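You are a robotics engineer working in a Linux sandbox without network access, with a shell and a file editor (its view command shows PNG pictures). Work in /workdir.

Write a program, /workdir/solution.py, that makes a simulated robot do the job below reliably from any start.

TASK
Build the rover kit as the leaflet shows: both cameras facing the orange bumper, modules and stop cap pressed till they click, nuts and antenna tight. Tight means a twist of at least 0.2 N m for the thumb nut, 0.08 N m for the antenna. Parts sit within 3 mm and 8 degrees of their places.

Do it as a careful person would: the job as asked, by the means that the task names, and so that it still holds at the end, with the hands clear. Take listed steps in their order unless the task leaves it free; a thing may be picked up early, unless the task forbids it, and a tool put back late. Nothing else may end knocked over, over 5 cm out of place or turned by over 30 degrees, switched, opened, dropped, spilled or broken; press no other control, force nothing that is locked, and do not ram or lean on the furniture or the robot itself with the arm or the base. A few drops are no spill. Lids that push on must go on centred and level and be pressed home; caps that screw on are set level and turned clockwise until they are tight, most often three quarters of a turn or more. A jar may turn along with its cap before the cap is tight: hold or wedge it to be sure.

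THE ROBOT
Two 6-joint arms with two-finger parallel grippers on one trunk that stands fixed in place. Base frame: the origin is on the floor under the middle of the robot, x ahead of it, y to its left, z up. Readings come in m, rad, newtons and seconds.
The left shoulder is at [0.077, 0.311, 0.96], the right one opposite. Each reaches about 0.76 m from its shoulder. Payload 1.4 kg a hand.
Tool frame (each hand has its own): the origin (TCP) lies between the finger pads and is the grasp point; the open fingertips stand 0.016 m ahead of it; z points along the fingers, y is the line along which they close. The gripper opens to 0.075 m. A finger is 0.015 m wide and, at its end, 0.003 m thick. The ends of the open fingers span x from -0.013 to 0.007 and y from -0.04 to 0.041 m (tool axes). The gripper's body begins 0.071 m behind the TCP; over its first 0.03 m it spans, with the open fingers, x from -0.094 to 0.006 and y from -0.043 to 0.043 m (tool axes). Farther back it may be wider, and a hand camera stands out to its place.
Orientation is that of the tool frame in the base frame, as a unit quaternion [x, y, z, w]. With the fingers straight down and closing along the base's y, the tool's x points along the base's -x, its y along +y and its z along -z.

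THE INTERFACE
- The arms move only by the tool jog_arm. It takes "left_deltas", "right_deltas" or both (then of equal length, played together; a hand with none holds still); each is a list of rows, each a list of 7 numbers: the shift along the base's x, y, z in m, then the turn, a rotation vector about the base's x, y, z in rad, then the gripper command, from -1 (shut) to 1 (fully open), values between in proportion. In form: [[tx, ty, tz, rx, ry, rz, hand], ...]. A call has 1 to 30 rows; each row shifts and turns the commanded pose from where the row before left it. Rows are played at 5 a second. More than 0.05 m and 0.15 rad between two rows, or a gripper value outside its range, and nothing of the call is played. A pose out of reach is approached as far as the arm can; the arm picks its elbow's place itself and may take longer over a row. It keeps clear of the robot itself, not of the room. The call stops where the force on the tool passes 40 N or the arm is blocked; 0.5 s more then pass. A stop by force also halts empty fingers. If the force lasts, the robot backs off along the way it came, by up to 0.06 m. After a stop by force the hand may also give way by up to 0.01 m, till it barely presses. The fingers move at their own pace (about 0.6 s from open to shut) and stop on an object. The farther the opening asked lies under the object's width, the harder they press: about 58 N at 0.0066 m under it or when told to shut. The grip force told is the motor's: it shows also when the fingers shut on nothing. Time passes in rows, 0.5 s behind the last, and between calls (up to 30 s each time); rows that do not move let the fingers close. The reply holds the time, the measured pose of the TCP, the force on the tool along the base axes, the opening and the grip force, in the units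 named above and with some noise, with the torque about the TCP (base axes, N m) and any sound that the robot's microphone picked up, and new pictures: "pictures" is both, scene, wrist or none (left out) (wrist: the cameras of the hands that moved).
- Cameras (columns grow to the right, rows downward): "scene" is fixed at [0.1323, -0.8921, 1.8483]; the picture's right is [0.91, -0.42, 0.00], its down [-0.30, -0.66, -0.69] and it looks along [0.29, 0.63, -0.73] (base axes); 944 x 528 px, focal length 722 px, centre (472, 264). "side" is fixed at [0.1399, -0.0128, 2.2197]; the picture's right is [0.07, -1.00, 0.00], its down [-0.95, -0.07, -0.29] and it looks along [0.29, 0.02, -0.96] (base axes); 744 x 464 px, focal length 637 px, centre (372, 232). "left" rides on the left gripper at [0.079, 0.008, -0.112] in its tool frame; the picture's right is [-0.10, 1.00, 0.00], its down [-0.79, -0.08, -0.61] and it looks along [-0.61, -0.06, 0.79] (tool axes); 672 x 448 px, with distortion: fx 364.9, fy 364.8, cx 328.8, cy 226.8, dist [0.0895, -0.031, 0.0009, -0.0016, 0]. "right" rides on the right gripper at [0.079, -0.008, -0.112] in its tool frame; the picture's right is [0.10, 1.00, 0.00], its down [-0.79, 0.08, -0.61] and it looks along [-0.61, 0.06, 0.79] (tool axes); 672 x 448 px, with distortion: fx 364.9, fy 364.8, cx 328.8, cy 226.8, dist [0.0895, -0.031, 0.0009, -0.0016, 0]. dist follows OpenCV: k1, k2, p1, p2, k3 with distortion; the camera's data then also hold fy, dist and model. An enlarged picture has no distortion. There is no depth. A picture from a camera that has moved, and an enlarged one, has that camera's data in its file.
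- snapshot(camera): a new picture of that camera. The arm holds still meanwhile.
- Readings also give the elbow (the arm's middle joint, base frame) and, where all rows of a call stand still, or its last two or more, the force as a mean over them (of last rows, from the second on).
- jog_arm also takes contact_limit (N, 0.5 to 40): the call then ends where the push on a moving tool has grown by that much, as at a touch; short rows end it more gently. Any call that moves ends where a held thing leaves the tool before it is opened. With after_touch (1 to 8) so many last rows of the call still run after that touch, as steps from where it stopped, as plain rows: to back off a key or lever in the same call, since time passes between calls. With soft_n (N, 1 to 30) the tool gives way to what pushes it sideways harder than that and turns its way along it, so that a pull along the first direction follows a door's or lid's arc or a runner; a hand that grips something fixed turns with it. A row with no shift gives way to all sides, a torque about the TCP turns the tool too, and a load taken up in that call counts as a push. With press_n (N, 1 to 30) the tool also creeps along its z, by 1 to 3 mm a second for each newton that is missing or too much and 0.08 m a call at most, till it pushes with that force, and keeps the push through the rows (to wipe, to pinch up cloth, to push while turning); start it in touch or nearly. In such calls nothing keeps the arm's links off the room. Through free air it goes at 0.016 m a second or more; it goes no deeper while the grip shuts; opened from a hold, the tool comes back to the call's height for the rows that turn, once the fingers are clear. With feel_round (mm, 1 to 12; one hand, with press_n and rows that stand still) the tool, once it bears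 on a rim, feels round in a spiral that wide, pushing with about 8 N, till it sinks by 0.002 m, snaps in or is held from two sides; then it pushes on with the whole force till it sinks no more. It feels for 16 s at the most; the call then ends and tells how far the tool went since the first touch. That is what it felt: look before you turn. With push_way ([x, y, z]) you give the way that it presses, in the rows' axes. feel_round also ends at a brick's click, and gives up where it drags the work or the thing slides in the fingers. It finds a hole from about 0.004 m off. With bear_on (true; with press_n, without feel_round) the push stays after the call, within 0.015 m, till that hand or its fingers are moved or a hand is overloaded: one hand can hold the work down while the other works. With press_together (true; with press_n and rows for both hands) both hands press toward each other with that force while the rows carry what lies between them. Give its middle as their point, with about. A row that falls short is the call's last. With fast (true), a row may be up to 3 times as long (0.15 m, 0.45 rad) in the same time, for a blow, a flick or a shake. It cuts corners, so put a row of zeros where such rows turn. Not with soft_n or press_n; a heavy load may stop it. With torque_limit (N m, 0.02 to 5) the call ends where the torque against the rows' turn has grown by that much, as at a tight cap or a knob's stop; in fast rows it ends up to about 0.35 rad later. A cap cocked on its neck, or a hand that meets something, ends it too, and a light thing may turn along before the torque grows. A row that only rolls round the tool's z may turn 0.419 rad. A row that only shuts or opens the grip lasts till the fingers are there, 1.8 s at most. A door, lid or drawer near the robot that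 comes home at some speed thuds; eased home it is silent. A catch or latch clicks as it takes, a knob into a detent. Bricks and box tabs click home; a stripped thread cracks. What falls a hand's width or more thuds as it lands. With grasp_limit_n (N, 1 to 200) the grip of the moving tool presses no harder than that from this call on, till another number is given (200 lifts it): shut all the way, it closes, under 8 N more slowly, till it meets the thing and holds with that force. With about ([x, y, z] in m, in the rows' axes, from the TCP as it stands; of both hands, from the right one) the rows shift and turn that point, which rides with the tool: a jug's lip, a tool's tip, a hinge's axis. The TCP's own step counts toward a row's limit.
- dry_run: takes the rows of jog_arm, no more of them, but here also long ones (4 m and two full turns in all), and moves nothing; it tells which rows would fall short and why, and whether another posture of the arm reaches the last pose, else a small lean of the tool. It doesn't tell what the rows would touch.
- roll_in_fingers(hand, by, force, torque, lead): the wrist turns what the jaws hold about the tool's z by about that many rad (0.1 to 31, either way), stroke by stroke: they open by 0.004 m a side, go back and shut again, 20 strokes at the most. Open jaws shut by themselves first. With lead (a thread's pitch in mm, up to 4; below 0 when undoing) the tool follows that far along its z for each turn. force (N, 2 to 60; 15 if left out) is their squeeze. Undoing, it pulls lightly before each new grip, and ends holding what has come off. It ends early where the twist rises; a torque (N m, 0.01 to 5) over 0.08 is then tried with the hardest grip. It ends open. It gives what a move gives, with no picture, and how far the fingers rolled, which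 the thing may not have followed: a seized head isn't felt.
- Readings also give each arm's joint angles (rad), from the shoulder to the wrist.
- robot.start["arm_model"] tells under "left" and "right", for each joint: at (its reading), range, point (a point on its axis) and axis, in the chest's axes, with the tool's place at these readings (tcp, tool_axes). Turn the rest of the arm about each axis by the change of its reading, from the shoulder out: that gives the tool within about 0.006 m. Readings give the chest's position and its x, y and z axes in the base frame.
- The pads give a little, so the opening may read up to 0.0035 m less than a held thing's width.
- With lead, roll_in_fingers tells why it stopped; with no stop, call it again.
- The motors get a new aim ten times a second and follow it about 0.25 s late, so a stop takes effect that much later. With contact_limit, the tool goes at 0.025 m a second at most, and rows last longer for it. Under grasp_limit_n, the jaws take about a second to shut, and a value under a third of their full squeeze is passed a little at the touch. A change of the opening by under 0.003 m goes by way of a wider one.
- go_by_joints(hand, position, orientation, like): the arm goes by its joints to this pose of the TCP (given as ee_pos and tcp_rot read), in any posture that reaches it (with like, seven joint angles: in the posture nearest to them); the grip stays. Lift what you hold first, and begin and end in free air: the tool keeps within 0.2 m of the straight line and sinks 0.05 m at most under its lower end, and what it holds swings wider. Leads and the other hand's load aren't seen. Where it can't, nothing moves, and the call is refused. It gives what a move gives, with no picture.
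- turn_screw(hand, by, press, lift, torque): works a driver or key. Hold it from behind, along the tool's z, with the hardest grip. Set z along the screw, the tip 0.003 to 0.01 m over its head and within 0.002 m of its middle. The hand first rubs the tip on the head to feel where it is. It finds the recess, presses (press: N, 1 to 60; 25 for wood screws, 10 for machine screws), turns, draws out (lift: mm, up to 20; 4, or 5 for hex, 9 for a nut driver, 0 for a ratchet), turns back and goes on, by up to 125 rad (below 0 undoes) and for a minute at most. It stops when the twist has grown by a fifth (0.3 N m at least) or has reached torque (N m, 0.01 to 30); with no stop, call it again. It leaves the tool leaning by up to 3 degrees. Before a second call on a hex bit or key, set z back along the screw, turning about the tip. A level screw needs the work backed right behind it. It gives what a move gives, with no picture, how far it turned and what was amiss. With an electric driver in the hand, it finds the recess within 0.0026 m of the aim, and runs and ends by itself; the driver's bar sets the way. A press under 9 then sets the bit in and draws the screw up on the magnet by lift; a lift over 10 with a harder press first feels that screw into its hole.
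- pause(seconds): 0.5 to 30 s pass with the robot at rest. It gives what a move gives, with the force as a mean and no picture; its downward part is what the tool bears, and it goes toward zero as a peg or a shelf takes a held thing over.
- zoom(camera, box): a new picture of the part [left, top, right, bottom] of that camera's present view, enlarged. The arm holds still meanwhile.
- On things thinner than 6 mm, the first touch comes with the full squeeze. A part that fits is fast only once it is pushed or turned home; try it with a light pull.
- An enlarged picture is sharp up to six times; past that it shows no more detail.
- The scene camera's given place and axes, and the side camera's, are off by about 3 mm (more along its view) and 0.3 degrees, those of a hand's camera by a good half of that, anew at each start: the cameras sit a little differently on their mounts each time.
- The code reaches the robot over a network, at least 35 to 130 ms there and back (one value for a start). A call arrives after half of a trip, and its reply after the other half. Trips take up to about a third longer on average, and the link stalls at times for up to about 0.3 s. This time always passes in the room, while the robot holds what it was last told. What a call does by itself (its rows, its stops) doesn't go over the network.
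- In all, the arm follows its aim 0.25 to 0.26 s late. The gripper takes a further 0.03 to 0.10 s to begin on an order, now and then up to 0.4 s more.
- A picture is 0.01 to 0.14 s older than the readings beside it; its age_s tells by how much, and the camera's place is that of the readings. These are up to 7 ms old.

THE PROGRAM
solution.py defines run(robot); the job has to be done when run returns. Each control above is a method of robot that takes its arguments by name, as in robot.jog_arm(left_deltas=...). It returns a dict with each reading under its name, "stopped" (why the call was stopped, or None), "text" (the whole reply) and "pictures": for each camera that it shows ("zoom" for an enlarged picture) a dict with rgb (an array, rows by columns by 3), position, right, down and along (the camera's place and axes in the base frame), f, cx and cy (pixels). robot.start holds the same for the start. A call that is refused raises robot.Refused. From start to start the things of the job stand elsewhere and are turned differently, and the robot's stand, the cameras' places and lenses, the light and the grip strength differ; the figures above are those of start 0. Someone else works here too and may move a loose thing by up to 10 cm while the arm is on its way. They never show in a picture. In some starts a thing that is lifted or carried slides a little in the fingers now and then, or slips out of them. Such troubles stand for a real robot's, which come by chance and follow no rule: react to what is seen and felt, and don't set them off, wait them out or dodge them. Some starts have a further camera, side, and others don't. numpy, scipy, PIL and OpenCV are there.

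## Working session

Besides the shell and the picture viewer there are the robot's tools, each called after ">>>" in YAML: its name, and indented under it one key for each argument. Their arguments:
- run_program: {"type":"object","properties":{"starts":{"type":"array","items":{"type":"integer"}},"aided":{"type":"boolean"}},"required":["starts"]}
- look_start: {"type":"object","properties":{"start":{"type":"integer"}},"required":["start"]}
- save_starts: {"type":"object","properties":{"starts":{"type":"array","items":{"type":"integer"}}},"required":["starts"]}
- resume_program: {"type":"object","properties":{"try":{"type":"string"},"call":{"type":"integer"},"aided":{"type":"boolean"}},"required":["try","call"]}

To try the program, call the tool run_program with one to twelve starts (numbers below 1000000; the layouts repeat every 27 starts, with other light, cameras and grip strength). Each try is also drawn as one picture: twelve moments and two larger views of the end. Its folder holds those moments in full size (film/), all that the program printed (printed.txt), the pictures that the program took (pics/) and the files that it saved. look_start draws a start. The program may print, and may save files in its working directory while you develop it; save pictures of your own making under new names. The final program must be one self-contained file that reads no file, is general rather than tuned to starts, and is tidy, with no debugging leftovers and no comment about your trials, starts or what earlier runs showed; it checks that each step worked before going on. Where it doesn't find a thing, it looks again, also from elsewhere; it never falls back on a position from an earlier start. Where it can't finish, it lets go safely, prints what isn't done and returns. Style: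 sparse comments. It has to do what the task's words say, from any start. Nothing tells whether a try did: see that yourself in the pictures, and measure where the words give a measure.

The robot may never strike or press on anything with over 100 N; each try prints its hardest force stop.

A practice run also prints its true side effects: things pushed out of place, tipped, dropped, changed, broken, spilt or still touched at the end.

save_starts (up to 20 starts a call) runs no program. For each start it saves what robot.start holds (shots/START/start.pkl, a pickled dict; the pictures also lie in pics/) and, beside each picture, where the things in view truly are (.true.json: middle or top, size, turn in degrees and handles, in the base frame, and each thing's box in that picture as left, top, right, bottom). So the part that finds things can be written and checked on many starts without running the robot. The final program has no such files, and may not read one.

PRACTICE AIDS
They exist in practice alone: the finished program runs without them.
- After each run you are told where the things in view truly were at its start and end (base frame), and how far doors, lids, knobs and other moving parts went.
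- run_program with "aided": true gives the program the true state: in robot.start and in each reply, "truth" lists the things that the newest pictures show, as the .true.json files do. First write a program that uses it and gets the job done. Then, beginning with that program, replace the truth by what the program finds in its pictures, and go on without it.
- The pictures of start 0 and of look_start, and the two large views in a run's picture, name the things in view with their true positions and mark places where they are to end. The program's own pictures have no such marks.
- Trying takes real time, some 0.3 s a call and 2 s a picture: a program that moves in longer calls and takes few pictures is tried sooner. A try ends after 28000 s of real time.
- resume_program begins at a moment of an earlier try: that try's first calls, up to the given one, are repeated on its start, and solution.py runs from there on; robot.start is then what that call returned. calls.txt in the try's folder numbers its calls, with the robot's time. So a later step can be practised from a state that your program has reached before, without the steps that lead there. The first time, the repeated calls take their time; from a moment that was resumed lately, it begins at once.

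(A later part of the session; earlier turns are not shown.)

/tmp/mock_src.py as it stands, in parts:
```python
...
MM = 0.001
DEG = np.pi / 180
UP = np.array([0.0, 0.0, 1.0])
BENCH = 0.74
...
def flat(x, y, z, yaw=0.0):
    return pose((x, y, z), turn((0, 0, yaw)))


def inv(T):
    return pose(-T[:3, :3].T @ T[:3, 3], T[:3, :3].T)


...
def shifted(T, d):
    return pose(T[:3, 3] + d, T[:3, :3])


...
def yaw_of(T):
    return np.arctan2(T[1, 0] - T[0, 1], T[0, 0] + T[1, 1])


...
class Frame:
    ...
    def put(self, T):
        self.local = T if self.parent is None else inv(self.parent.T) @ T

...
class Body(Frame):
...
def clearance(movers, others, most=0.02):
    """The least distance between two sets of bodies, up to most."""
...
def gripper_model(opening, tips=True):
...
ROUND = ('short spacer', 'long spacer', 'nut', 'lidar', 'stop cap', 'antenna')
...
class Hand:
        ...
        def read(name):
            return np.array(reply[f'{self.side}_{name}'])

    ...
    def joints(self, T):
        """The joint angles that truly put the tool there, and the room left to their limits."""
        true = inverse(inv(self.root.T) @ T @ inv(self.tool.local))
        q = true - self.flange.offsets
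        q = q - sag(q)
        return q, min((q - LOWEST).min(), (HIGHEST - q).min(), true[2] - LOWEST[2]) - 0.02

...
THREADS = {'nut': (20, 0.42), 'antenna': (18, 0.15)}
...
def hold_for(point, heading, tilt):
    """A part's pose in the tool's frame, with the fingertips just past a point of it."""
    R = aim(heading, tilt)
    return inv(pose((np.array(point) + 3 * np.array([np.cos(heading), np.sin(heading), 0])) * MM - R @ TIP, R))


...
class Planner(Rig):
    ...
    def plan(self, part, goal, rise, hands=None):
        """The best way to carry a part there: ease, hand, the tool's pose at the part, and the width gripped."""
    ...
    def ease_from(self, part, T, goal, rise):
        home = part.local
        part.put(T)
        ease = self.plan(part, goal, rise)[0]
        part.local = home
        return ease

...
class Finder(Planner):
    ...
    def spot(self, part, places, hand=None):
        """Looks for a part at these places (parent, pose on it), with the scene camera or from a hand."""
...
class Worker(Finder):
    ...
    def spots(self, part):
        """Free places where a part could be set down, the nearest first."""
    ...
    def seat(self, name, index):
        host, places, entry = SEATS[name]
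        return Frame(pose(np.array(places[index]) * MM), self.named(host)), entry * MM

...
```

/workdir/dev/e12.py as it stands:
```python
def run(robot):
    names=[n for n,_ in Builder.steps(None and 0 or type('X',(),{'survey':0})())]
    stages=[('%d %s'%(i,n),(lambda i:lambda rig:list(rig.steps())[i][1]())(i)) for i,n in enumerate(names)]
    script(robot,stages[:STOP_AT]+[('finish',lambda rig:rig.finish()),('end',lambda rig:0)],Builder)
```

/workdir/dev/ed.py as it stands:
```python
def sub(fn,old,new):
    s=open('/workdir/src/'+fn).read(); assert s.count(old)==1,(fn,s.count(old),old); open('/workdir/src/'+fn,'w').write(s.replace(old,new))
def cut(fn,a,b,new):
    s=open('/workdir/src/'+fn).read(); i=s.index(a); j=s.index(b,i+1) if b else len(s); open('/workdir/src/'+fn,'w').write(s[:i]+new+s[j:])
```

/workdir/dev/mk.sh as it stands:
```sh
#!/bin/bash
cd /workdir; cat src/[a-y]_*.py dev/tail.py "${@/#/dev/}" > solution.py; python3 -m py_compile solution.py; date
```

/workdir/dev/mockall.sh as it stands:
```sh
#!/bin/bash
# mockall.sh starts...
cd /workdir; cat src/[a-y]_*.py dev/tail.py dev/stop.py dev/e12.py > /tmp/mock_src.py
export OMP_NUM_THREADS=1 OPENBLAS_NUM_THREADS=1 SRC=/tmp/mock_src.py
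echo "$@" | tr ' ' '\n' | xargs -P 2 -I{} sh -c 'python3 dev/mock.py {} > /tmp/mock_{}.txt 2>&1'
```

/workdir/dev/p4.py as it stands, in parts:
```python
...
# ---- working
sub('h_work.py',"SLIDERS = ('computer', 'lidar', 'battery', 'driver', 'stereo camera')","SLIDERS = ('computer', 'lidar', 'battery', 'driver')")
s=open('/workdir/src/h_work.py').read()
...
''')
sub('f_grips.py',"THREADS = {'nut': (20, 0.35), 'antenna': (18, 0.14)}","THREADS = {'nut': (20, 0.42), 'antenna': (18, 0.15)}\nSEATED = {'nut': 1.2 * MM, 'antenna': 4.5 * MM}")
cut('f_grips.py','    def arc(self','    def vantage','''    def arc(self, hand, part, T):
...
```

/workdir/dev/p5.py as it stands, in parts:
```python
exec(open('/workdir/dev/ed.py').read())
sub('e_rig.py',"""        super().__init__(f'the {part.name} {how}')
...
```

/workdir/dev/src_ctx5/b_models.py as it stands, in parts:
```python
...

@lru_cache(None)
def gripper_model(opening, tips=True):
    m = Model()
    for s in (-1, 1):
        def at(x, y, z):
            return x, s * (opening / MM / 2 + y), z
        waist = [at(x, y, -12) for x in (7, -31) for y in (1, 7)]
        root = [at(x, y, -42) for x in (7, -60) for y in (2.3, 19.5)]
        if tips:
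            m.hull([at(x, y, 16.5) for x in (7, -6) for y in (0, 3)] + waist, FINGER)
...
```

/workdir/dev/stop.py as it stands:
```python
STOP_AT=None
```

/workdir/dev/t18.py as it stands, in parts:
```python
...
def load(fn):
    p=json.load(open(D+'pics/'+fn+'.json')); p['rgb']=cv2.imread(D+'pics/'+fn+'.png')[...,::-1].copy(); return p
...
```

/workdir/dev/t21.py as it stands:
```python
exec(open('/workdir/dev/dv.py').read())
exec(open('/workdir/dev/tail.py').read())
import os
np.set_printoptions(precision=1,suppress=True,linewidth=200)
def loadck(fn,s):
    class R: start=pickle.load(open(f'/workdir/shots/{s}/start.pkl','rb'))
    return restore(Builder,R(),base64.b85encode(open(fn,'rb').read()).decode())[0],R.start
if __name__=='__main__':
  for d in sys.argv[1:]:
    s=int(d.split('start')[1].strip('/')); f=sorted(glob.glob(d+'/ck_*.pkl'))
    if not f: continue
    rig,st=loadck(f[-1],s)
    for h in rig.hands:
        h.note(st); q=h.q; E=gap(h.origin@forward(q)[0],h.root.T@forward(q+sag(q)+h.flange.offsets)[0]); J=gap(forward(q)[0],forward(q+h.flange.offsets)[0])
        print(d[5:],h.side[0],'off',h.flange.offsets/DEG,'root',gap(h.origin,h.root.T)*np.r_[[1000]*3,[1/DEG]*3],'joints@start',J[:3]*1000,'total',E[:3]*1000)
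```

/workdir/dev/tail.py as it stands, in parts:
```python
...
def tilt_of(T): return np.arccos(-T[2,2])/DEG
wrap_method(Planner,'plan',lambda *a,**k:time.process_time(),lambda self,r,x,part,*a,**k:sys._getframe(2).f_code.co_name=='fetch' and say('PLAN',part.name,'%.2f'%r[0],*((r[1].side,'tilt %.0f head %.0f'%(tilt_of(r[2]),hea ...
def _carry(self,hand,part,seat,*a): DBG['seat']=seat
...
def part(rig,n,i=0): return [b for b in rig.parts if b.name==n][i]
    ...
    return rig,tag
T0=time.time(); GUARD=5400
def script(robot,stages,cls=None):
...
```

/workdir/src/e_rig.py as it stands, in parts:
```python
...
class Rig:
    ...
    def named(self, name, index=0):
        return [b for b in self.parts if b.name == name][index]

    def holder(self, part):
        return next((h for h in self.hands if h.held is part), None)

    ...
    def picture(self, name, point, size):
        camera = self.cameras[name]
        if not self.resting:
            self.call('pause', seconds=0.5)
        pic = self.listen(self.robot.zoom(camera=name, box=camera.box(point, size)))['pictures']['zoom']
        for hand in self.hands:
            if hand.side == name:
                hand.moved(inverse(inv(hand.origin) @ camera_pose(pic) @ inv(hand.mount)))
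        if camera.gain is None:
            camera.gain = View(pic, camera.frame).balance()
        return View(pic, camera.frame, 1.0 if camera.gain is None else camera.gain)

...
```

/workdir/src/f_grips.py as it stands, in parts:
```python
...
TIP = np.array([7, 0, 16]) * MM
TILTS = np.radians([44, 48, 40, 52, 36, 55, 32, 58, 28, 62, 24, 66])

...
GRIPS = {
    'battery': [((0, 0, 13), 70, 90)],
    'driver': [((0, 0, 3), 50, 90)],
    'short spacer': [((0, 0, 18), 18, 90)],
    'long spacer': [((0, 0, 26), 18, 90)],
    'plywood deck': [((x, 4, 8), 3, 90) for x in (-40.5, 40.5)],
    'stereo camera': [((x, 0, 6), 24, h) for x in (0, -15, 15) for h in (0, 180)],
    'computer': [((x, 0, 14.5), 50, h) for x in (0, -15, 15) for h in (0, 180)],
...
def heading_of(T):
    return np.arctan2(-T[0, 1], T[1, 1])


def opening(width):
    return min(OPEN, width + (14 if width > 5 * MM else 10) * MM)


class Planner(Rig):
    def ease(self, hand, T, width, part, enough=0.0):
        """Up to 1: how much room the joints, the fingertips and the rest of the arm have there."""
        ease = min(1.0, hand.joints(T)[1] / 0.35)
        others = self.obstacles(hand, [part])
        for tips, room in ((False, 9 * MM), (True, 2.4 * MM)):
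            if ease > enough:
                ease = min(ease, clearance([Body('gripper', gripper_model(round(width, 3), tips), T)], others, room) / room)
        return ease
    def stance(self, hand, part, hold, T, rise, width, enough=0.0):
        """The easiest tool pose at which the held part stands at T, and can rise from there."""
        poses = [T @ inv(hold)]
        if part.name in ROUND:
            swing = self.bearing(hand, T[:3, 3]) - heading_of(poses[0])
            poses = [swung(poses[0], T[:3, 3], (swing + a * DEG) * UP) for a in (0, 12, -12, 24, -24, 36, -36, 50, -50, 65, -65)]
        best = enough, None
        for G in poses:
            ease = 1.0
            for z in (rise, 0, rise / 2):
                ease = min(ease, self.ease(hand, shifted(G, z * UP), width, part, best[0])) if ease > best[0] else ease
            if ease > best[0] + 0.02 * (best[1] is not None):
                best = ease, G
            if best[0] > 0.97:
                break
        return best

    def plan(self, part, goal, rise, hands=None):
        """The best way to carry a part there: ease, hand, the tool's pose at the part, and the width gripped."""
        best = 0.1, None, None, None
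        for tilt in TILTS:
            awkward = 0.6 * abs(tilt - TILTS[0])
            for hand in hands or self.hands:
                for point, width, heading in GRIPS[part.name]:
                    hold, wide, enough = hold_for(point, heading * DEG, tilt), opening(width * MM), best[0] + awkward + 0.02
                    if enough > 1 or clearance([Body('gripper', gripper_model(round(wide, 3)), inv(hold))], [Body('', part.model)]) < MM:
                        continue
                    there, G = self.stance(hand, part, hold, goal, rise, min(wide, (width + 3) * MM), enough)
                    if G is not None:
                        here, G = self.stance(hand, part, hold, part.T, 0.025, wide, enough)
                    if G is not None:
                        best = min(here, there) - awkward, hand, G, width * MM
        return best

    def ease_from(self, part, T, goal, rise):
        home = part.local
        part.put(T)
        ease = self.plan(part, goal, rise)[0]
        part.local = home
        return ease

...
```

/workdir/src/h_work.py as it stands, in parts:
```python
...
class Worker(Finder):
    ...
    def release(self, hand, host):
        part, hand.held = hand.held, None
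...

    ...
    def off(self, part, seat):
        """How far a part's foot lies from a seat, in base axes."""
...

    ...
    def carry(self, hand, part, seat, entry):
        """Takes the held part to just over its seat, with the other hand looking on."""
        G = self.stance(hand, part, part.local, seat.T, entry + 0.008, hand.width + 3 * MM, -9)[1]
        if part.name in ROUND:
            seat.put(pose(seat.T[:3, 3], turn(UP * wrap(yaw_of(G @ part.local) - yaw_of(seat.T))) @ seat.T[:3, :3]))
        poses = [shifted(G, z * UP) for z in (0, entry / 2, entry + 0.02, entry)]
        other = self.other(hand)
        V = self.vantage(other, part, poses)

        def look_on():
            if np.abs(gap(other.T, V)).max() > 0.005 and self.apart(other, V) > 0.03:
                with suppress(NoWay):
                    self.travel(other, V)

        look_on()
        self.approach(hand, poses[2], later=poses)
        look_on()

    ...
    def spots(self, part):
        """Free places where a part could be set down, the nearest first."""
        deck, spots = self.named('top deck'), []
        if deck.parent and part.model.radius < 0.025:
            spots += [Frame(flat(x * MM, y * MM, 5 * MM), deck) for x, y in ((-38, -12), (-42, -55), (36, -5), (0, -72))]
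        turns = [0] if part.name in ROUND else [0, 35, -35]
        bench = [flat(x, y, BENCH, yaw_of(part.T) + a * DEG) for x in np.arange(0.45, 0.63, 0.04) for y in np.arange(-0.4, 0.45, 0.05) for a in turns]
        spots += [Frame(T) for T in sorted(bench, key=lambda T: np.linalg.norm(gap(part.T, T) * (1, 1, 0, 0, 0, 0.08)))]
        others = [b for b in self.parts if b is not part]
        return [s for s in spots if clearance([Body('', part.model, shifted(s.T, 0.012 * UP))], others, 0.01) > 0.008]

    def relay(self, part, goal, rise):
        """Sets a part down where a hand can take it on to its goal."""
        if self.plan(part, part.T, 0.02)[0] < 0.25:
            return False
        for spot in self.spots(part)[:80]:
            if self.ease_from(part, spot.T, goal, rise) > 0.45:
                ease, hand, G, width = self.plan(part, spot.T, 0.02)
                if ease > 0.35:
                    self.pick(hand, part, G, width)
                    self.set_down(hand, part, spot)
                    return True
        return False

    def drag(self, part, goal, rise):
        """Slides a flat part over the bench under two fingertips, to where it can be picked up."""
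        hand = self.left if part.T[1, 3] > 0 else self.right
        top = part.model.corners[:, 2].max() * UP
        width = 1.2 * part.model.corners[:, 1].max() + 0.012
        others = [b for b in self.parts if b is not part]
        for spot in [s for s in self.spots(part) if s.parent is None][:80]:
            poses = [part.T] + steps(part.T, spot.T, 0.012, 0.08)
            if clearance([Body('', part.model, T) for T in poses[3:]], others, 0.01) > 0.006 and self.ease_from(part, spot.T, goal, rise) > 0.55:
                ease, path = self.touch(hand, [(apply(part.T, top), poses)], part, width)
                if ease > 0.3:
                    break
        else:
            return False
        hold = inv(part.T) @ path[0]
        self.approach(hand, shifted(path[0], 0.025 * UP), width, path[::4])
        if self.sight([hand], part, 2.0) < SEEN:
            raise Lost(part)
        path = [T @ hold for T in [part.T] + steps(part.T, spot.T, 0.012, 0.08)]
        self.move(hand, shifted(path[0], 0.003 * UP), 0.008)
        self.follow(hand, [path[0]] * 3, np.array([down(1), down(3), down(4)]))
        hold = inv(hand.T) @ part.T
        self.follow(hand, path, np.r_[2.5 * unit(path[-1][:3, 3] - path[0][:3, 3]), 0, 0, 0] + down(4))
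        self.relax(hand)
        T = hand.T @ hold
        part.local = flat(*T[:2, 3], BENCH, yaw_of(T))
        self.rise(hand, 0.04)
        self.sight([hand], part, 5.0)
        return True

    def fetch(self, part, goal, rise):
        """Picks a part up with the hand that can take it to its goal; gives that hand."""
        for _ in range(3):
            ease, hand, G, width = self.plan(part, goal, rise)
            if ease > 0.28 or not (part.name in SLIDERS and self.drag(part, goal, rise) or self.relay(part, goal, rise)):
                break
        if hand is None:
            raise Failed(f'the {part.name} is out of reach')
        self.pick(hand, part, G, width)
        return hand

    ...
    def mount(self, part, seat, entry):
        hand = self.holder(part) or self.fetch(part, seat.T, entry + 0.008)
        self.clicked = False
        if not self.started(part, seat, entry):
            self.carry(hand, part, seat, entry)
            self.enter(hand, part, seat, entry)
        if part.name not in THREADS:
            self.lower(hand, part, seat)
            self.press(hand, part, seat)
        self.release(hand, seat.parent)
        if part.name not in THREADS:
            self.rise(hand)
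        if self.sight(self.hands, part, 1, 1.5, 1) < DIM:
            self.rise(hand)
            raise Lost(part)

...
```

```bash
cd /workdir; cat > /tmp/a.py <<'EOF'
exec(open('/workdir/dev/t21.py').read().split("if __name__")[0])
rig,st=loadck('/workdir/runs/019_start10/ck_0190.pkl',10)
np.set_printoptions(precision=2)
p=rig.named('stereo camera'); base=rig.named('base'); seat,entry=rig.seat('stereo camera',0)
t=time.time()
for i,s in enumerate(rig.spots(p)[:130]):
    if abs(yaw_of(s.T)/DEG+96)>3: continue
    a=rig.ease_from(p,s.T,seat.T,entry+0.008); b=rig.plan(p,s.T,0.02)
    print(i,(s.T[:2,3]*1000).round(),round(yaw_of(s.T)/DEG),'%.2f %.2f'%(a,b[0]),b[1] and b[1].side,'%.0f'%(time.time()-t))
W=json.load(open('/workdir/dev/worlds.json'))['11']
for n in ('stereo camera','rack','top deck','lidar','stop cap'):
    T=[np.array(T) for m,T in W if m==n]
    rig.named(n).local=T[0] if T else flat(2,0,0); print(n,rig.named(n).T[:3,3])
for i in range(3): rig.named('nut',i).local=flat(2,0,0)
for x in (-30,-15,0,15,30):
  for z in (6,12):
    G=p.T@inv(hold_for((x,0,z),np.pi,44*DEG))
    print(x,z,[(b.name,round(1000*c,1)) for b in rig.parts if b is not p for tips in (0,1) for c in [clearance([Body('',gripper_model(0.038,tips),G)],[b],0.01)] if c<0.009],rig.right.joints(G)[1])
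EOF
OMP_NUM_THREADS=1 python3 /tmp/a.py
```

```text
3 [ 450. -250.] -96 1.00 0.10 None 2
5 [ 490. -250.] -96 1.00 0.10 None 3
9 [ 450. -200.] -96 1.00 0.10 None 5
10 [ 490. -300.] -96 0.10 0.77 right 7
11 [ 490. -200.] -96 1.00 0.10 None 8
13 [ 490. -350.] -96 0.10 0.93 right 9
16 [ 570. -150.] -96 0.83 0.10 None 10
19 [ 490. -400.] -96 0.10 1.00 right 11
24 [ 610. -350.] -96 0.10 0.10 None 12
28 [ 610. -400.] -96 0.10 0.10 None 13
30 [530. 200.] -96 0.10 0.61 left 14
33 [570. 200.] -96 0.10 0.10 None 15
37 [530. 250.] -96 0.10 0.10 None 17
39 [570. 250.] -96 0.10 0.10 None 18
43 [450. 300.] -96 0.10 0.10 None 20
45 [490. 300.] -96 0.10 0.10 None 21
48 [530. 300.] -96 0.10 0.10 None 23
51 [570. 300.] -96 0.10 0.10 None 25
57 [450. 350.] -96 0.10 0.10 None 26
59 [490. 350.] -96 0.10 0.10 None 28
62 [530. 350.] -96 0.10 0.10 None 30
65 [570. 350.] -96 0.10 0.10 None 32
69 [450. 400.] -96 0.10 0.10 None 33
71 [490. 400.] -96 0.10 0.10 None 35
74 [530. 400.] -96 0.10 0.10 None 36
77 [570. 400.] -96 0.10 0.10 None 38
stereo camera [ 0.54 -0.15  0.74]
rack [0.47 0.02 0.74]
top deck [ 0.68 -0.19  0.76]
lidar [ 0.67 -0.35  0.74]
stop cap [ 0.54 -0.29  0.74]
-30 6 [('rack', np.float64(7.1)), ('mast', np.float64(-0.6)), ('mast', np.float64(-0.6)), ('stop cap', np.float64(8.0)), ('stop cap', np.float64(8.0))] 0.6157485800713451
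-30 12 [('rack', np.float64(8.2)), ('mast', np.float64(-0.7)), ('mast', np.float64(-0.7))] 0.615693542031267
-15 6 [('rack', np.float64(6.9)), ('mast', np.float64(-0.7)), ('mast', np.float64(-0.7)), ('stop cap', np.float64(8.2)), ('stop cap', np.float64(8.2))] 0.5738764582723062
-15 12 [('rack', np.float64(8.2)), ('mast', np.float64(-0.7)), ('mast', np.float64(-0.7))] 0.5738223451833486
0 6 [('rack', np.float64(6.8)), ('mast', np.float64(-0.7)), ('mast', np.float64(-0.7))] 0.5314591478157975
0 12 [('rack', np.float64(8.0)), ('mast', np.float64(-0.7)), ('mast', np.float64(-0.7))] 0.5314061830911683
15 6 [('rack', np.float64(7.3)), ('mast', np.float64(-0.5)), ('mast', np.float64(-0.5))] 0.4886410297084671
15 12 [('rack', np.float64(7.8)), ('mast', np.float64(1.7)), ('mast', np.float64(1.7))] 0.48858943158383483
30 6 [('rack', np.float64(8.1)), ('mast', np.float64(3.8)), ('mast', np.float64(3.8))] 0.44557506388125456
30 12 [('mast', np.float64(6.5)), ('mast', np.float64(6.5))] 0.4455250403416957
```

```bash
cd /workdir; cat > dev/p6.py <<'EOF'
exec(open('/workdir/dev/ed.py').read())
sub('f_grips.py',"28, 62, 24, 66])","28, 62, 24, 66, 16, 8])")
sub('f_grips.py',"[((x, 0, 6), 24, h) for x in (0, -15, 15) for h in (0, 180)]","[((x, 0, z), 24, h) for x, z in ((0, 6), (-15, 6), (15, 6), (-30, 11), (30, 11)) for h in (0, 180)]")
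sub('f_grips.py','''class Planner(Rig):''','''@lru_cache(None)
def holds(name, model, tilt):
    """The ways to hold a part at this tilt in which only the pads touch it, each with the width gripped."""
    ways = [(hold_for(point, heading * DEG, tilt), width * MM) for point, width, heading in GRIPS[name]]
    return [(hold, width) for hold, width in ways
            if clearance([Body('gripper', gripper_model(round(opening(width), 3)), inv(hold))], [Body(name, model)]) > MM]


class Planner(Rig):''')
cut('f_grips.py','''            awkward = 0.6 * abs''','''    def ease_from''','''            handy = 1 - 0.6 * abs(tilt - TILTS[0])
            for hand in hands or self.hands:
                for hold, width in holds(part.name, part.model, tilt):
                    enough = (best[0] + 0.02) / handy
                    there, G = self.stance(hand, part, hold, goal, rise, min(opening(width), width + 3 * MM), enough)
                    if G is not None:
                        here, G = self.stance(hand, part, hold, part.T, 0.025, opening(width), enough)
                    if G is not None:
                        best = handy * min(here, there), hand, G, width
        return best

''')
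sub('f_grips.py',"def plan(self, part, goal, rise, hands=None):","def plan(self, part, goal, rise):")
sub('f_grips.py',"for hand in hands or self.hands:","for hand in self.hands:")
sub('f_grips.py','''        for G in poses:
            ease = 1.0
''','''        for G in poses:
            if best[0] > 0.97:
                break
            ease = 1.0
''')
sub('f_grips.py','''                best = ease, G
            if best[0] > 0.97:
                break
        return best
''','''                best = ease, G
        return best
''')
sub('h_work.py',"turns = [0] if part.name in ROUND else [0, 35, -35]","turns = [0] if part.name in ROUND else [0, 18, -18, 35, -35]")
sub('h_work.py',"for spot in self.spots(part)[:80]:","for spot in self.spots(part)[:130]:")
sub('h_work.py',"if s.parent is None][:80]:","if s.parent is None][:130]:")
sub('h_work.py',"if ease > 0.28 or not","if ease > 0.3 or not")
EOF
python3 dev/p6.py; cat > /tmp/a.py <<'EOF'
exec(open('/workdir/dev/t21.py').read().split("if __name__")[0])
rig,st=loadck('/workdir/runs/019_start10/ck_0190.pkl',10)
np.set_printoptions(precision=2)
p=rig.named('stereo camera'); base=rig.named('base'); seat,entry=rig.seat('stereo camera',0)
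W=json.load(open('/workdir/dev/worlds.json'))
Worker.pick=lambda self,hand,part,G,width:print('   pick',hand.side,'tilt %.0f head %.0f'%(tilt_of(G),heading_of(G)/DEG))
def sd(self,hand,part,spot): part.put(spot.T); print('   to',(spot.T[:2,3]*1000).round(),round(yaw_of(spot.T)/DEG))
Worker.set_down=sd
for k,w in W.items():
    for n in ('stereo camera','rack','top deck','lidar','stop cap'):
        T=[np.array(T) for m,T in w if m==n]
        rig.named(n).local=T[0] if T else flat(2,0,0)
    nuts=[np.array(T) for m,T in w if m=='nut']
    for i in range(3): rig.named('nut',i).local=nuts[i] if i<len(nuts) else flat(2,0,0)
    base.local=flat(rig.named('rack').T[0,3]+0.138,0.04,BENCH,-102*DEG)
    print(k,(p.T[:2,3]*1000).round(),round(yaw_of(p.T)/DEG)); t=time.time()
    try: rig.fetch(p,seat.T,entry+0.008)
    except Failed as e: print(e)
    if time.time()-t>5: print('   %.0fs'%(time.time()-t))
EOF
OMP_NUM_THREADS=1 python3 /tmp/a.py | grep -v '> RELAY' | tr '\n' ' ' | sed 's/ \([0-9]* \[\)/\n\1/g; s/190\/0//g'
```

```text
0 [ 451. -230.] -113  PLAN stereo camera 1.00 right tilt 44 head 67 0.5s    pick right tilt 44 head 67
1 [ 442. -217.] -96  PLAN stereo camera 1.00 right tilt 44 head 84 0.1s    pick right tilt 44 head 84
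2 [ 470. -253.] -85  PLAN stereo camera 0.65 right tilt 44 head 95 0.8s    pick right tilt 44 head 95
3 [ 442. -197.] -85  PLAN stereo camera 1.00 right tilt 44 head 95 0.1s    pick right tilt 44 head 95
4 [ 442. -261.] -79  PLAN stereo camera 0.20 right tilt 40 head 101 0.9s    pick right tilt 24 head 101    to [ 450. -250.] -97  PLAN stereo camera 1.00 right tilt 44 head 83 0.1s    pick right tilt 44 head 83    5s
5 [ 443. -212.] -101  PLAN stereo camera 1.00 right tilt 44 head 79 0.1s    pick right tilt 44 head 79
6 [ 447. -234.] -90  PLAN stereo camera 1.00 right tilt 44 head 90 0.1s    pick right tilt 44 head 90
7 [ 473. -207.] -105  PLAN stereo camera 1.00 right tilt 44 head 75 0.1s    pick right tilt 44 head 75
8 [ 472. -177.] -76  PLAN stereo camera 0.61 right tilt 44 head 104 0.6s    pick right tilt 44 head 104
9 [ 474. -239.] -82  PLAN stereo camera 0.40 right tilt 48 head 98 0.6s    pick right tilt 48 head 98
10 [ 465. -253.] -62  PLAN stereo camera 0.10 0.9s    pick right tilt 16 head -62    to [ 450. -250.] -97  PLAN stereo camera 1.00 right tilt 44 head 83 0.0s    pick right tilt 44 head 83    9s
11 [ 535. -152.] -87  PLAN stereo camera 0.10 1.5s    pick right tilt 48 head 93    to [ 530. -200.] -87  PLAN stereo camera 1.00 right tilt 44 head 93 0.1s    pick right tilt 44 head 93    6s
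12 [ 438. -250.] -96  PLAN stereo camera 1.00 right tilt 44 head 84 0.1s    pick right tilt 44 head 84
13 [ 471. -226.] -95  PLAN stereo camera 1.00 right tilt 44 head 85 0.1s    pick right tilt 44 head 85
14 [ 452. -250.] -64  PLAN stereo camera 0.10 0.8s    pick right tilt 16 head -64    to [ 450. -250.] -99  PLAN stereo camera 0.45 right tilt 48 head 81 0.7s    pick right tilt 48 head 81    8s
15 [ 474. -200.] -82  PLAN stereo camera 0.94 right tilt 44 head 98 0.2s    pick right tilt 44 head 98
16 [ 433. -254.] -91  PLAN stereo camera 0.96 right tilt 44 head 89 0.2s    pick right tilt 44 head 89 
```

```bash
cd /workdir; (timeout 570 dev/mockall.sh 10 11 9 14); for s in 10 11 9 14; do echo "--- $s"; cut -c1-160 /tmp/mock_$s.txt | grep -v 'track\|grip w\|>> jog\|checkpoint' | sed 's/^[0-9]*\/[0-9]* *//' | tr '\n' ';' | sed 's/==== /\n/g; s/PLAN [a-z ]*//g; s/  */ /g' | cut -c1-230; done
```

```text
--- 10

1 base;base off -0.0 -0.0 0.0 0.0 0.0 0.0 at 611.0 40.0;
2 driver;1.00 left tilt 44 head -3 0.1s;
3 battery;1.00 left tilt 44 head -29 0.2s;
4 short spacer;0.69 left tilt 58 head -14 0.5s;
5 short spacer;0.81 left tilt 44 head -20 0.9s;
6 short spacer;0.81 left tilt 44 head -25 0.6s;
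7 plywood deck;0.37 left tilt 52 head -7 0.5s;
8 stereo camera;0.10 2.0s;> RELAY;> SET_DOWN;0.45 right tilt 44 head 100 1.1s;
9 turn of the base;base off -0.7 1.4 0.0 0.0 0.0 0.5 at 611.0 40.0;
10 computer;0.10 1.2s;> DRAG;1.00 left tilt 44 head -51 0.1s;
11 long spacer;0.81 left tilt 48 head -29 0.5s;
12 long spacer;0.76 right tilt 52 head 26 0.8s;
13 long spacer;0.81 left tilt 44 head -37 1.4s;
14 top deck;0.92 right tilt 52 head 11 0.7s;
15 nut;0.10 0.9s;> RELAY;> SET_DOWN;1.00 left tilt 44 head -26 0.1s;> SCREW;ARC left 10 18..-54 tilt 50;ARC right 0;
16 nut;0.89 right tilt 52 head -1 0.3s;> SCREW;ARC left 4 16..-8 tilt 68;ARC right 11 73..-7 tilt 68;
17 nut;1.00 right tilt 44 head -6 0.1s;> SCREW;ARC left 19 46..-98 tilt 56;ARC right 16 98..-22 tilt 68;
18 stop cap;0.77 right tilt 52 head 7 1.2s;
19 lidar;0.10 2.6s;> DRAG;1.00 right tilt 44 head -5 0.2s;
20 antenna;0.92 left tilt 52 head -41 0.4s;route left 0.018 4 6.1s;> SCREW;ARC left 9 13..-51 tilt 56;ARC right 3 53..37 tilt 62;
21 mast;1.00 left tilt 44 head -84 0.3s;route left 0.018 4 5.0s;
finish;route left 0.018 None 2.9s;route left 0.01 None 2.7s;
end;wall {'jog_arm': 1, 'pause': 0, 'zoom': 0} cpu 173; ;sim 669.2 calls 496 pics 201 cpu 176.2319495677948;
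--- 11

1 base;base off -0.0 -0.0 0.0 0.0 0.0 0.0 at 599.0 50.0;
2 driver;1.00 left tilt 44 head -26 0.1s;
3 battery;1.00 left tilt 44 head -4 0.1s;
4 short spacer;0.72 left tilt 55 head -17 0.6s;
5 short spacer;0.81 left tilt 44 head -23 1.0s;
6 short spacer;0.81 left tilt 44 head -28 0.7s;
7 plywood deck;0.37 left tilt 52 head 6 0.5s;
8 stereo camera;0.16 right tilt 36 head 93 2.9s;> RELAY;> SET_DOWN;0.98 right tilt 44 head 93 0.2s;
9 turn of the base;base off -0.3 0.6 0.0 0.0 0.0 0.2 at 599.0 50.0;
10 computer;0.10 1.1s;> DRAG;0.87 left tilt 40 head -58 0.4s;
11 long spacer;0.81 left tilt 44 head -32 0.6s;
12 long spacer;0.75 right tilt 52 head 12 0.9s;
13 long spacer;0.81 left tilt 44 head -40 1.3s;
14 top deck;1.00 right tilt 44 head 3 0.3s;
15 nut;0.10 1.0s;> RELAY;> SET_DOWN;1.00 left tilt 44 head -25 0.1s;> SCREW;ARC left 11 22..-58 tilt 50;ARC right 0;
16 nut;0.93 right tilt 48 head -10 0.2s;> SCREW;ARC left 6 -8..-48 tilt 50;ARC right 11 74..-6 tilt 68;
17 nut;1.00 right tilt 44 head 5 0.1s;> SCREW;ARC left 19 47..-97 tilt 44;ARC right 16 99..-21 tilt 68;
18 stop cap;0.92 right tilt 52 head 2 0.5s;
19 lidar;1.00 right tilt 44 head -4 0.4s;
20 antenna;0.96 left tilt 48 head -55 0.3s;route left 0.018 4 5.0s;> SCREW;ARC left 7 2..-46 tilt 50;ARC right 4 59..35 tilt 62;
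21 mast;1.00 left tilt 44 head -86 0.3s;
finish;route left 0.018 None 3.6s;route left 0.01 None 3.9s;
end;wall {'jog_arm': 1, 'pause': 0, 'zoom': 0} cpu 164; ;sim 631.7000000000003 calls 479 pics 197 cpu 166.2887682914734;
--- 9

1 base;base off -0.0 0.0 0.0 0.0 0.0 -0.0 at 626.0 40.0;
2 driver;1.00 left tilt 44 head -7 0.1s;
3 battery;1.00 left tilt 44 head 28 0.2s;
4 short spacer;0.31 left tilt 58 head -9 0.7s;route left 0.018 None 6.3s;route left 0.01 None 5.9s;route left 0.005 None 6.2s;route left 0.018 None 8.4s;route left 0.01 None 7.0s;route left 0.005 None 6.9s;no clear way for the arm
--- 14

1 base;base off -0.0 0.0 0.0 0.0 0.0 -0.0 at 629.0 40.0;
2 driver;0.95 left tilt 44 head -33 0.1s;
3 battery;1.00 left tilt 44 head 13 0.1s;
4 short spacer;0.28 right tilt 66 head 16 0.6s;> RELAY;route right 0.018 3 4.2s;
5 short spacer;0.81 left tilt 44 head -14 0.9s;route right 0.018 None 5.4s;
6 short spacer;0.81 left tilt 44 head -20 0.6s;
7 plywood deck;0.37 left tilt 52 head -5 0.2s;
8 stereo camera;0.10 0.9s;> RELAY;> SET_DOWN;0.63 right tilt 48 head 81 0.4s;route right 0.018 4 4.0s;
9 turn of the base;base off -0.7 1.4 0.0 0.0 0.0 0.5 at 629.0 40.0;
10 computer;0.10 0.5s;> DRAG;1.00 left tilt 44 head -53 0.0s;
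11 long spacer;0.74 left tilt 48 head -25 0.4s;
12 long spacer;0.73 right tilt 55 head 16 0.3s;
13 long spacer;0.81 left tilt 44 head -34 0.9s;
14 top deck;1.00 right tilt 44 head -18 0.3s;
15 nut;0.10 0.8s;> RELAY;> SET_DOWN;0.96 left tilt 48 head -25 0.1s;> SCREW;ARC left 8 10..-46 tilt 56;ARC right 0;
16 nut;0.88 right tilt 55 head -6 0.3s;> SCREW;ARC left 4 12..-12 tilt 68;ARC right 10 64..-8 tilt 68;
17 nut;1.00 right tilt 44 head -8 0.1s;> SCREW;ARC left 18 43..-93 tilt 56;ARC right 14 89..-15 tilt 62;
18 stop cap;0.85 right tilt 58 head 8 1.1s;
19 lidar;1.00 right tilt 44 head -6 0.4s;
20 antenna;0.85 left tilt 58 head -25 0.8s;route left 0.018 4 6.4s;> SCREW;ARC left 7 2..-46 tilt 56;ARC right 1 41..41 tilt 62;
21 mast;0.92 left tilt 48 head -86 0.7s;
finish;
end;wall {'jog_arm': 1, 'pause': 0, 'zoom': 0} cpu 179; ;sim 662.7000000000006 calls 487 pics 199 cpu 182.02232193946838;
```

```bash
cd /workdir; cat > dev/p7.py <<'EOF'
exec(open('/workdir/dev/ed.py').read())
sub('h_work.py','''        hand = self.holder(part) or self.fetch(part, seat.T, entry + 0.008)
''','''        if 'spacer' in part.name:
            # It slides down the last bit by itself, which leaves more room for the hand.
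            seat, entry = Frame(shifted(seat.local, 0.012 * UP), seat.parent), entry - 0.012
        hand = self.holder(part) or self.fetch(part, seat.T, entry + 0.008)
''')
sub('h_work.py','''        poses = [shifted(G, z * UP) for z in (0, entry / 2, entry + 0.02, entry)]
''','''        high = next((z for z in (0.02, 0.015) if hand.joints(shifted(G, (entry + z) * UP))[1] > 0.07), 0.01)
        poses = [shifted(G, z * UP) for z in (0, entry / 2, entry + high, entry)]
''')
sub('h_work.py','''        self.release(hand, seat.parent)
        if part.name not in THREADS:
''','''        self.release(hand, seat.parent)
        if 'spacer' in part.name:
            part.put(shifted(part.T, -(self.off(part, seat)[2] + 0.012) * UP))
        if part.name not in THREADS:
''')
EOF
python3 dev/p7.py; (timeout 570 dev/mockall.sh 9 8 14 15); for s in 9 8 14 15; do echo "--- $s"; cut -c1-160 /tmp/mock_$s.txt | grep -v 'track\|grip w\|>> jog\|checkpoint' | sed 's/^[0-9]*\/[0-9]* *//' | tr '\n' ';' | sed 's/==== /\n/g; s/PLAN [a-z ]*//g; s/  */ /g' | cut -c1-230 | grep -v ';1.00 [a-z]* tilt 44 head [-0-9]* [0-9.]*s;$'; done
```

```text
--- 9

1 base;base off -0.0 0.0 0.0 0.0 0.0 -0.0 at 626.0 40.0;
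4 short spacer;0.66 left tilt 62 head -9 0.7s;
5 short spacer;0.81 left tilt 44 head -15 1.3s;route left 0.018 None 2.5s;
6 short spacer;0.81 left tilt 44 head -20 0.7s;
7 plywood deck;0.37 left tilt 52 head -7 0.4s;
8 stereo camera;0.56 right tilt 44 head 98 1.3s;
9 turn of the base;base off -0.8 1.4 0.0 0.0 0.0 0.5 at 626.0 40.0;
11 long spacer;0.81 left tilt 48 head -26 0.4s;
12 long spacer;0.84 right tilt 55 head 15 0.5s;
13 long spacer;0.83 left tilt 44 head -35 1.2s;
14 top deck;0.96 right tilt 48 head -3 0.4s;
15 nut;0.10 0.9s;> RELAY;> SET_DOWN;0.96 left tilt 48 head -25 0.2s;> SCREW;ARC left 8 10..-46 tilt 56;ARC right 0;
16 nut;0.78 right tilt 55 head 3 0.5s;> SCREW;ARC left 3 12..-4 tilt 68;ARC right 10 65..-7 tilt 68;
17 nut;1.00 right tilt 44 head -1 0.1s;> SCREW;ARC left 18 43..-93 tilt 56;ARC right 14 89..-15 tilt 62;
18 stop cap;0.47 right tilt 55 head 7 1.9s;
20 antenna;0.84 left tilt 55 head -39 0.6s;> SCREW;ARC left 8 6..-50 tilt 56;ARC right 1 41..41 tilt 62;
21 mast;1.00 left tilt 44 head -92 0.3s;route left 0.018 4 4.4s;
finish;route left 0.018 None 3.4s;route left 0.01 None 4.0s;
end;wall {'jog_arm': 1, 'pause': 0, 'zoom': 0} cpu 157; ;sim 620.4000000000001 calls 468 pics 196 cpu 159.96494913101196;
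--- 8

1 base;base off -0.0 0.0 0.0 0.0 0.0 -0.0 at 617.0 40.0;
4 short spacer;0.70 left tilt 58 head -9 0.6s;
5 short spacer;0.81 left tilt 44 head -15 1.4s;route left 0.018 None 2.7s;
6 short spacer;0.81 left tilt 44 head -20 0.7s;
7 plywood deck;0.37 left tilt 52 head -0 0.4s;
8 stereo camera;0.72 right tilt 44 head 104 1.2s;route right 0.018 5 4.4s;
9 turn of the base;base off -0.7 1.4 0.0 0.0 0.0 0.5 at 617.0 40.0;
10 computer;0.10 1.1s;> DRAG;0.77 left tilt 44 head -63 0.7s;
11 long spacer;0.81 left tilt 48 head -25 0.5s;
12 long spacer;0.84 right tilt 55 head 16 0.5s;
13 long spacer;0.83 left tilt 44 head -34 1.1s;
15 nut;0.10 1.0s;> RELAY;> SET_DOWN;0.96 left tilt 48 head -25 0.2s;> SCREW;ARC left 9 14..-50 tilt 50;ARC right 0;
16 nut;0.92 right tilt 52 head 6 0.1s;> SCREW;ARC left 4 16..-8 tilt 68;ARC right 10 69..-3 tilt 68;
17 nut;1.00 right tilt 44 head 1 0.1s;> SCREW;ARC left 19 46..-98 tilt 68;ARC right 15 93..-19 tilt 62;
18 stop cap;0.88 right tilt 55 head -1 0.6s;
20 antenna;0.85 left tilt 52 head -50 0.2s;> SCREW;ARC left 9 10..-54 tilt 56;ARC right 3 49..33 tilt 62;
finish;
end;wall {'jog_arm': 1, 'pause': 0, 'zoom': 0} cpu 157; ;sim 620.9000000000002 calls 463 pics 195 cpu 158.80460786819458;
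--- 14

1 base;base off -0.0 0.0 0.0 0.0 0.0 -0.0 at 629.0 40.0;
2 driver;0.95 left tilt 44 head -33 0.2s;
4 short spacer;0.66 left tilt 62 head -9 0.7s;
5 short spacer;0.81 left tilt 44 head -14 1.3s;route left 0.018 None 2.8s;
6 short spacer;0.81 left tilt 44 head -20 0.7s;
7 plywood deck;0.37 left tilt 52 head -5 0.4s;
8 stereo camera;0.10 1.3s;> RELAY;> SET_DOWN;0.63 right tilt 48 head 81 0.8s;route right 0.018 4 6.9s;
9 turn of the base;base off -0.7 1.4 0.0 0.0 0.0 0.5 at 629.0 40.0;
11 long spacer;0.81 left tilt 52 head -25 0.4s;
12 long spacer;0.84 right tilt 55 head 16 0.2s;
13 long spacer;0.83 left tilt 44 head -34 1.1s;
15 nut;0.10 0.5s;> RELAY;> SET_DOWN;0.96 left tilt 48 head -25 0.1s;> SCREW;ARC left 8 10..-46 tilt 56;ARC right 0;
16 nut;0.88 right tilt 55 head -6 0.2s;> SCREW;ARC left 4 12..-12 tilt 68;ARC right 10 64..-8 tilt 68;
17 nut;1.00 right tilt 44 head -8 0.1s;> SCREW;ARC left 18 43..-93 tilt 56;ARC right 14 89..-15 tilt 62;
18 stop cap;0.85 right tilt 58 head 8 1.0s;
20 antenna;0.85 left tilt 58 head -25 0.8s;route left 0.018 4 5.1s;> SCREW;ARC left 7 2..-46 tilt 56;ARC right 1 41..41 tilt 62;
21 mast;0.92 left tilt 48 head -86 0.4s;
finish;
end;wall {'jog_arm': 1, 'pause': 0, 'zoom': 0} cpu 164; ;sim 648.7000000000003 calls 481 pics 199 cpu 165.86091709136963;
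--- 15

1 base;base off -0.0 0.0 0.0 0.0 0.0 -0.0 at 596.0 50.0;
2 driver;0.92 left tilt 40 head 23 0.3s;
4 short spacer;0.71 left tilt 52 head -10 0.9s;
5 short spacer;0.81 left tilt 44 head -16 1.7s;route left 0.018 None 2.8s;
6 short spacer;0.81 left tilt 44 head -22 1.0s;
7 plywood deck;0.37 left tilt 52 head 6 0.5s;
9 turn of the base;base off -0.8 1.3 0.0 0.0 0.0 0.5 at 596.0 50.0;
11 long spacer;0.85 left tilt 44 head -27 0.5s;
12 long spacer;0.83 right tilt 55 head 17 0.8s;
13 long spacer;0.83 left tilt 44 head -36 1.2s;
15 nut;0.10 0.8s;> RELAY;> SET_DOWN;1.00 left tilt 44 head -25 0.1s;> SCREW;ARC left 12 26..-62 tilt 50;ARC right 0;
16 nut;0.96 right tilt 48 head -8 0.1s;> SCREW;ARC left 7 -4..-52 tilt 50;ARC right 11 74..-6 tilt 68;
17 nut;1.00 right tilt 44 head -4 0.1s;> SCREW;ARC left 19 46..-98 tilt 44;ARC right 15 95..-17 tilt 62;
18 stop cap;0.92 right tilt 52 head 7 0.5s;
19 lidar;0.46 right tilt 55 head -3 2.4s;
20 antenna;0.96 left tilt 48 head -52 0.3s;route left 0.018 4 5.3s;> SCREW;ARC left 7 2..-46 tilt 50;ARC right 4 43..19 tilt 56;
21 mast;1.00 left tilt 44 head -86 0.2s;route left 0.018 4 4.7s;
finish;route left 0.018 None 2.7s;route left 0.01 None 4.0s;
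end;wall {'jog_arm': 1, 'pause': 0, 'zoom': 0} cpu 160; ;sim 604.0999999999999 calls 457 pics 193 cpu 161.94251441955566;
```

```bash
cd /workdir; sed -i 's/GUARD=5400/GUARD=6000/' dev/tail.py; rm -rf dev/src_ctx7a; cp -r src dev/src_ctx7a; dev/mk.sh stop.py e12.py
```

```text
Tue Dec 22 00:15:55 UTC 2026
```

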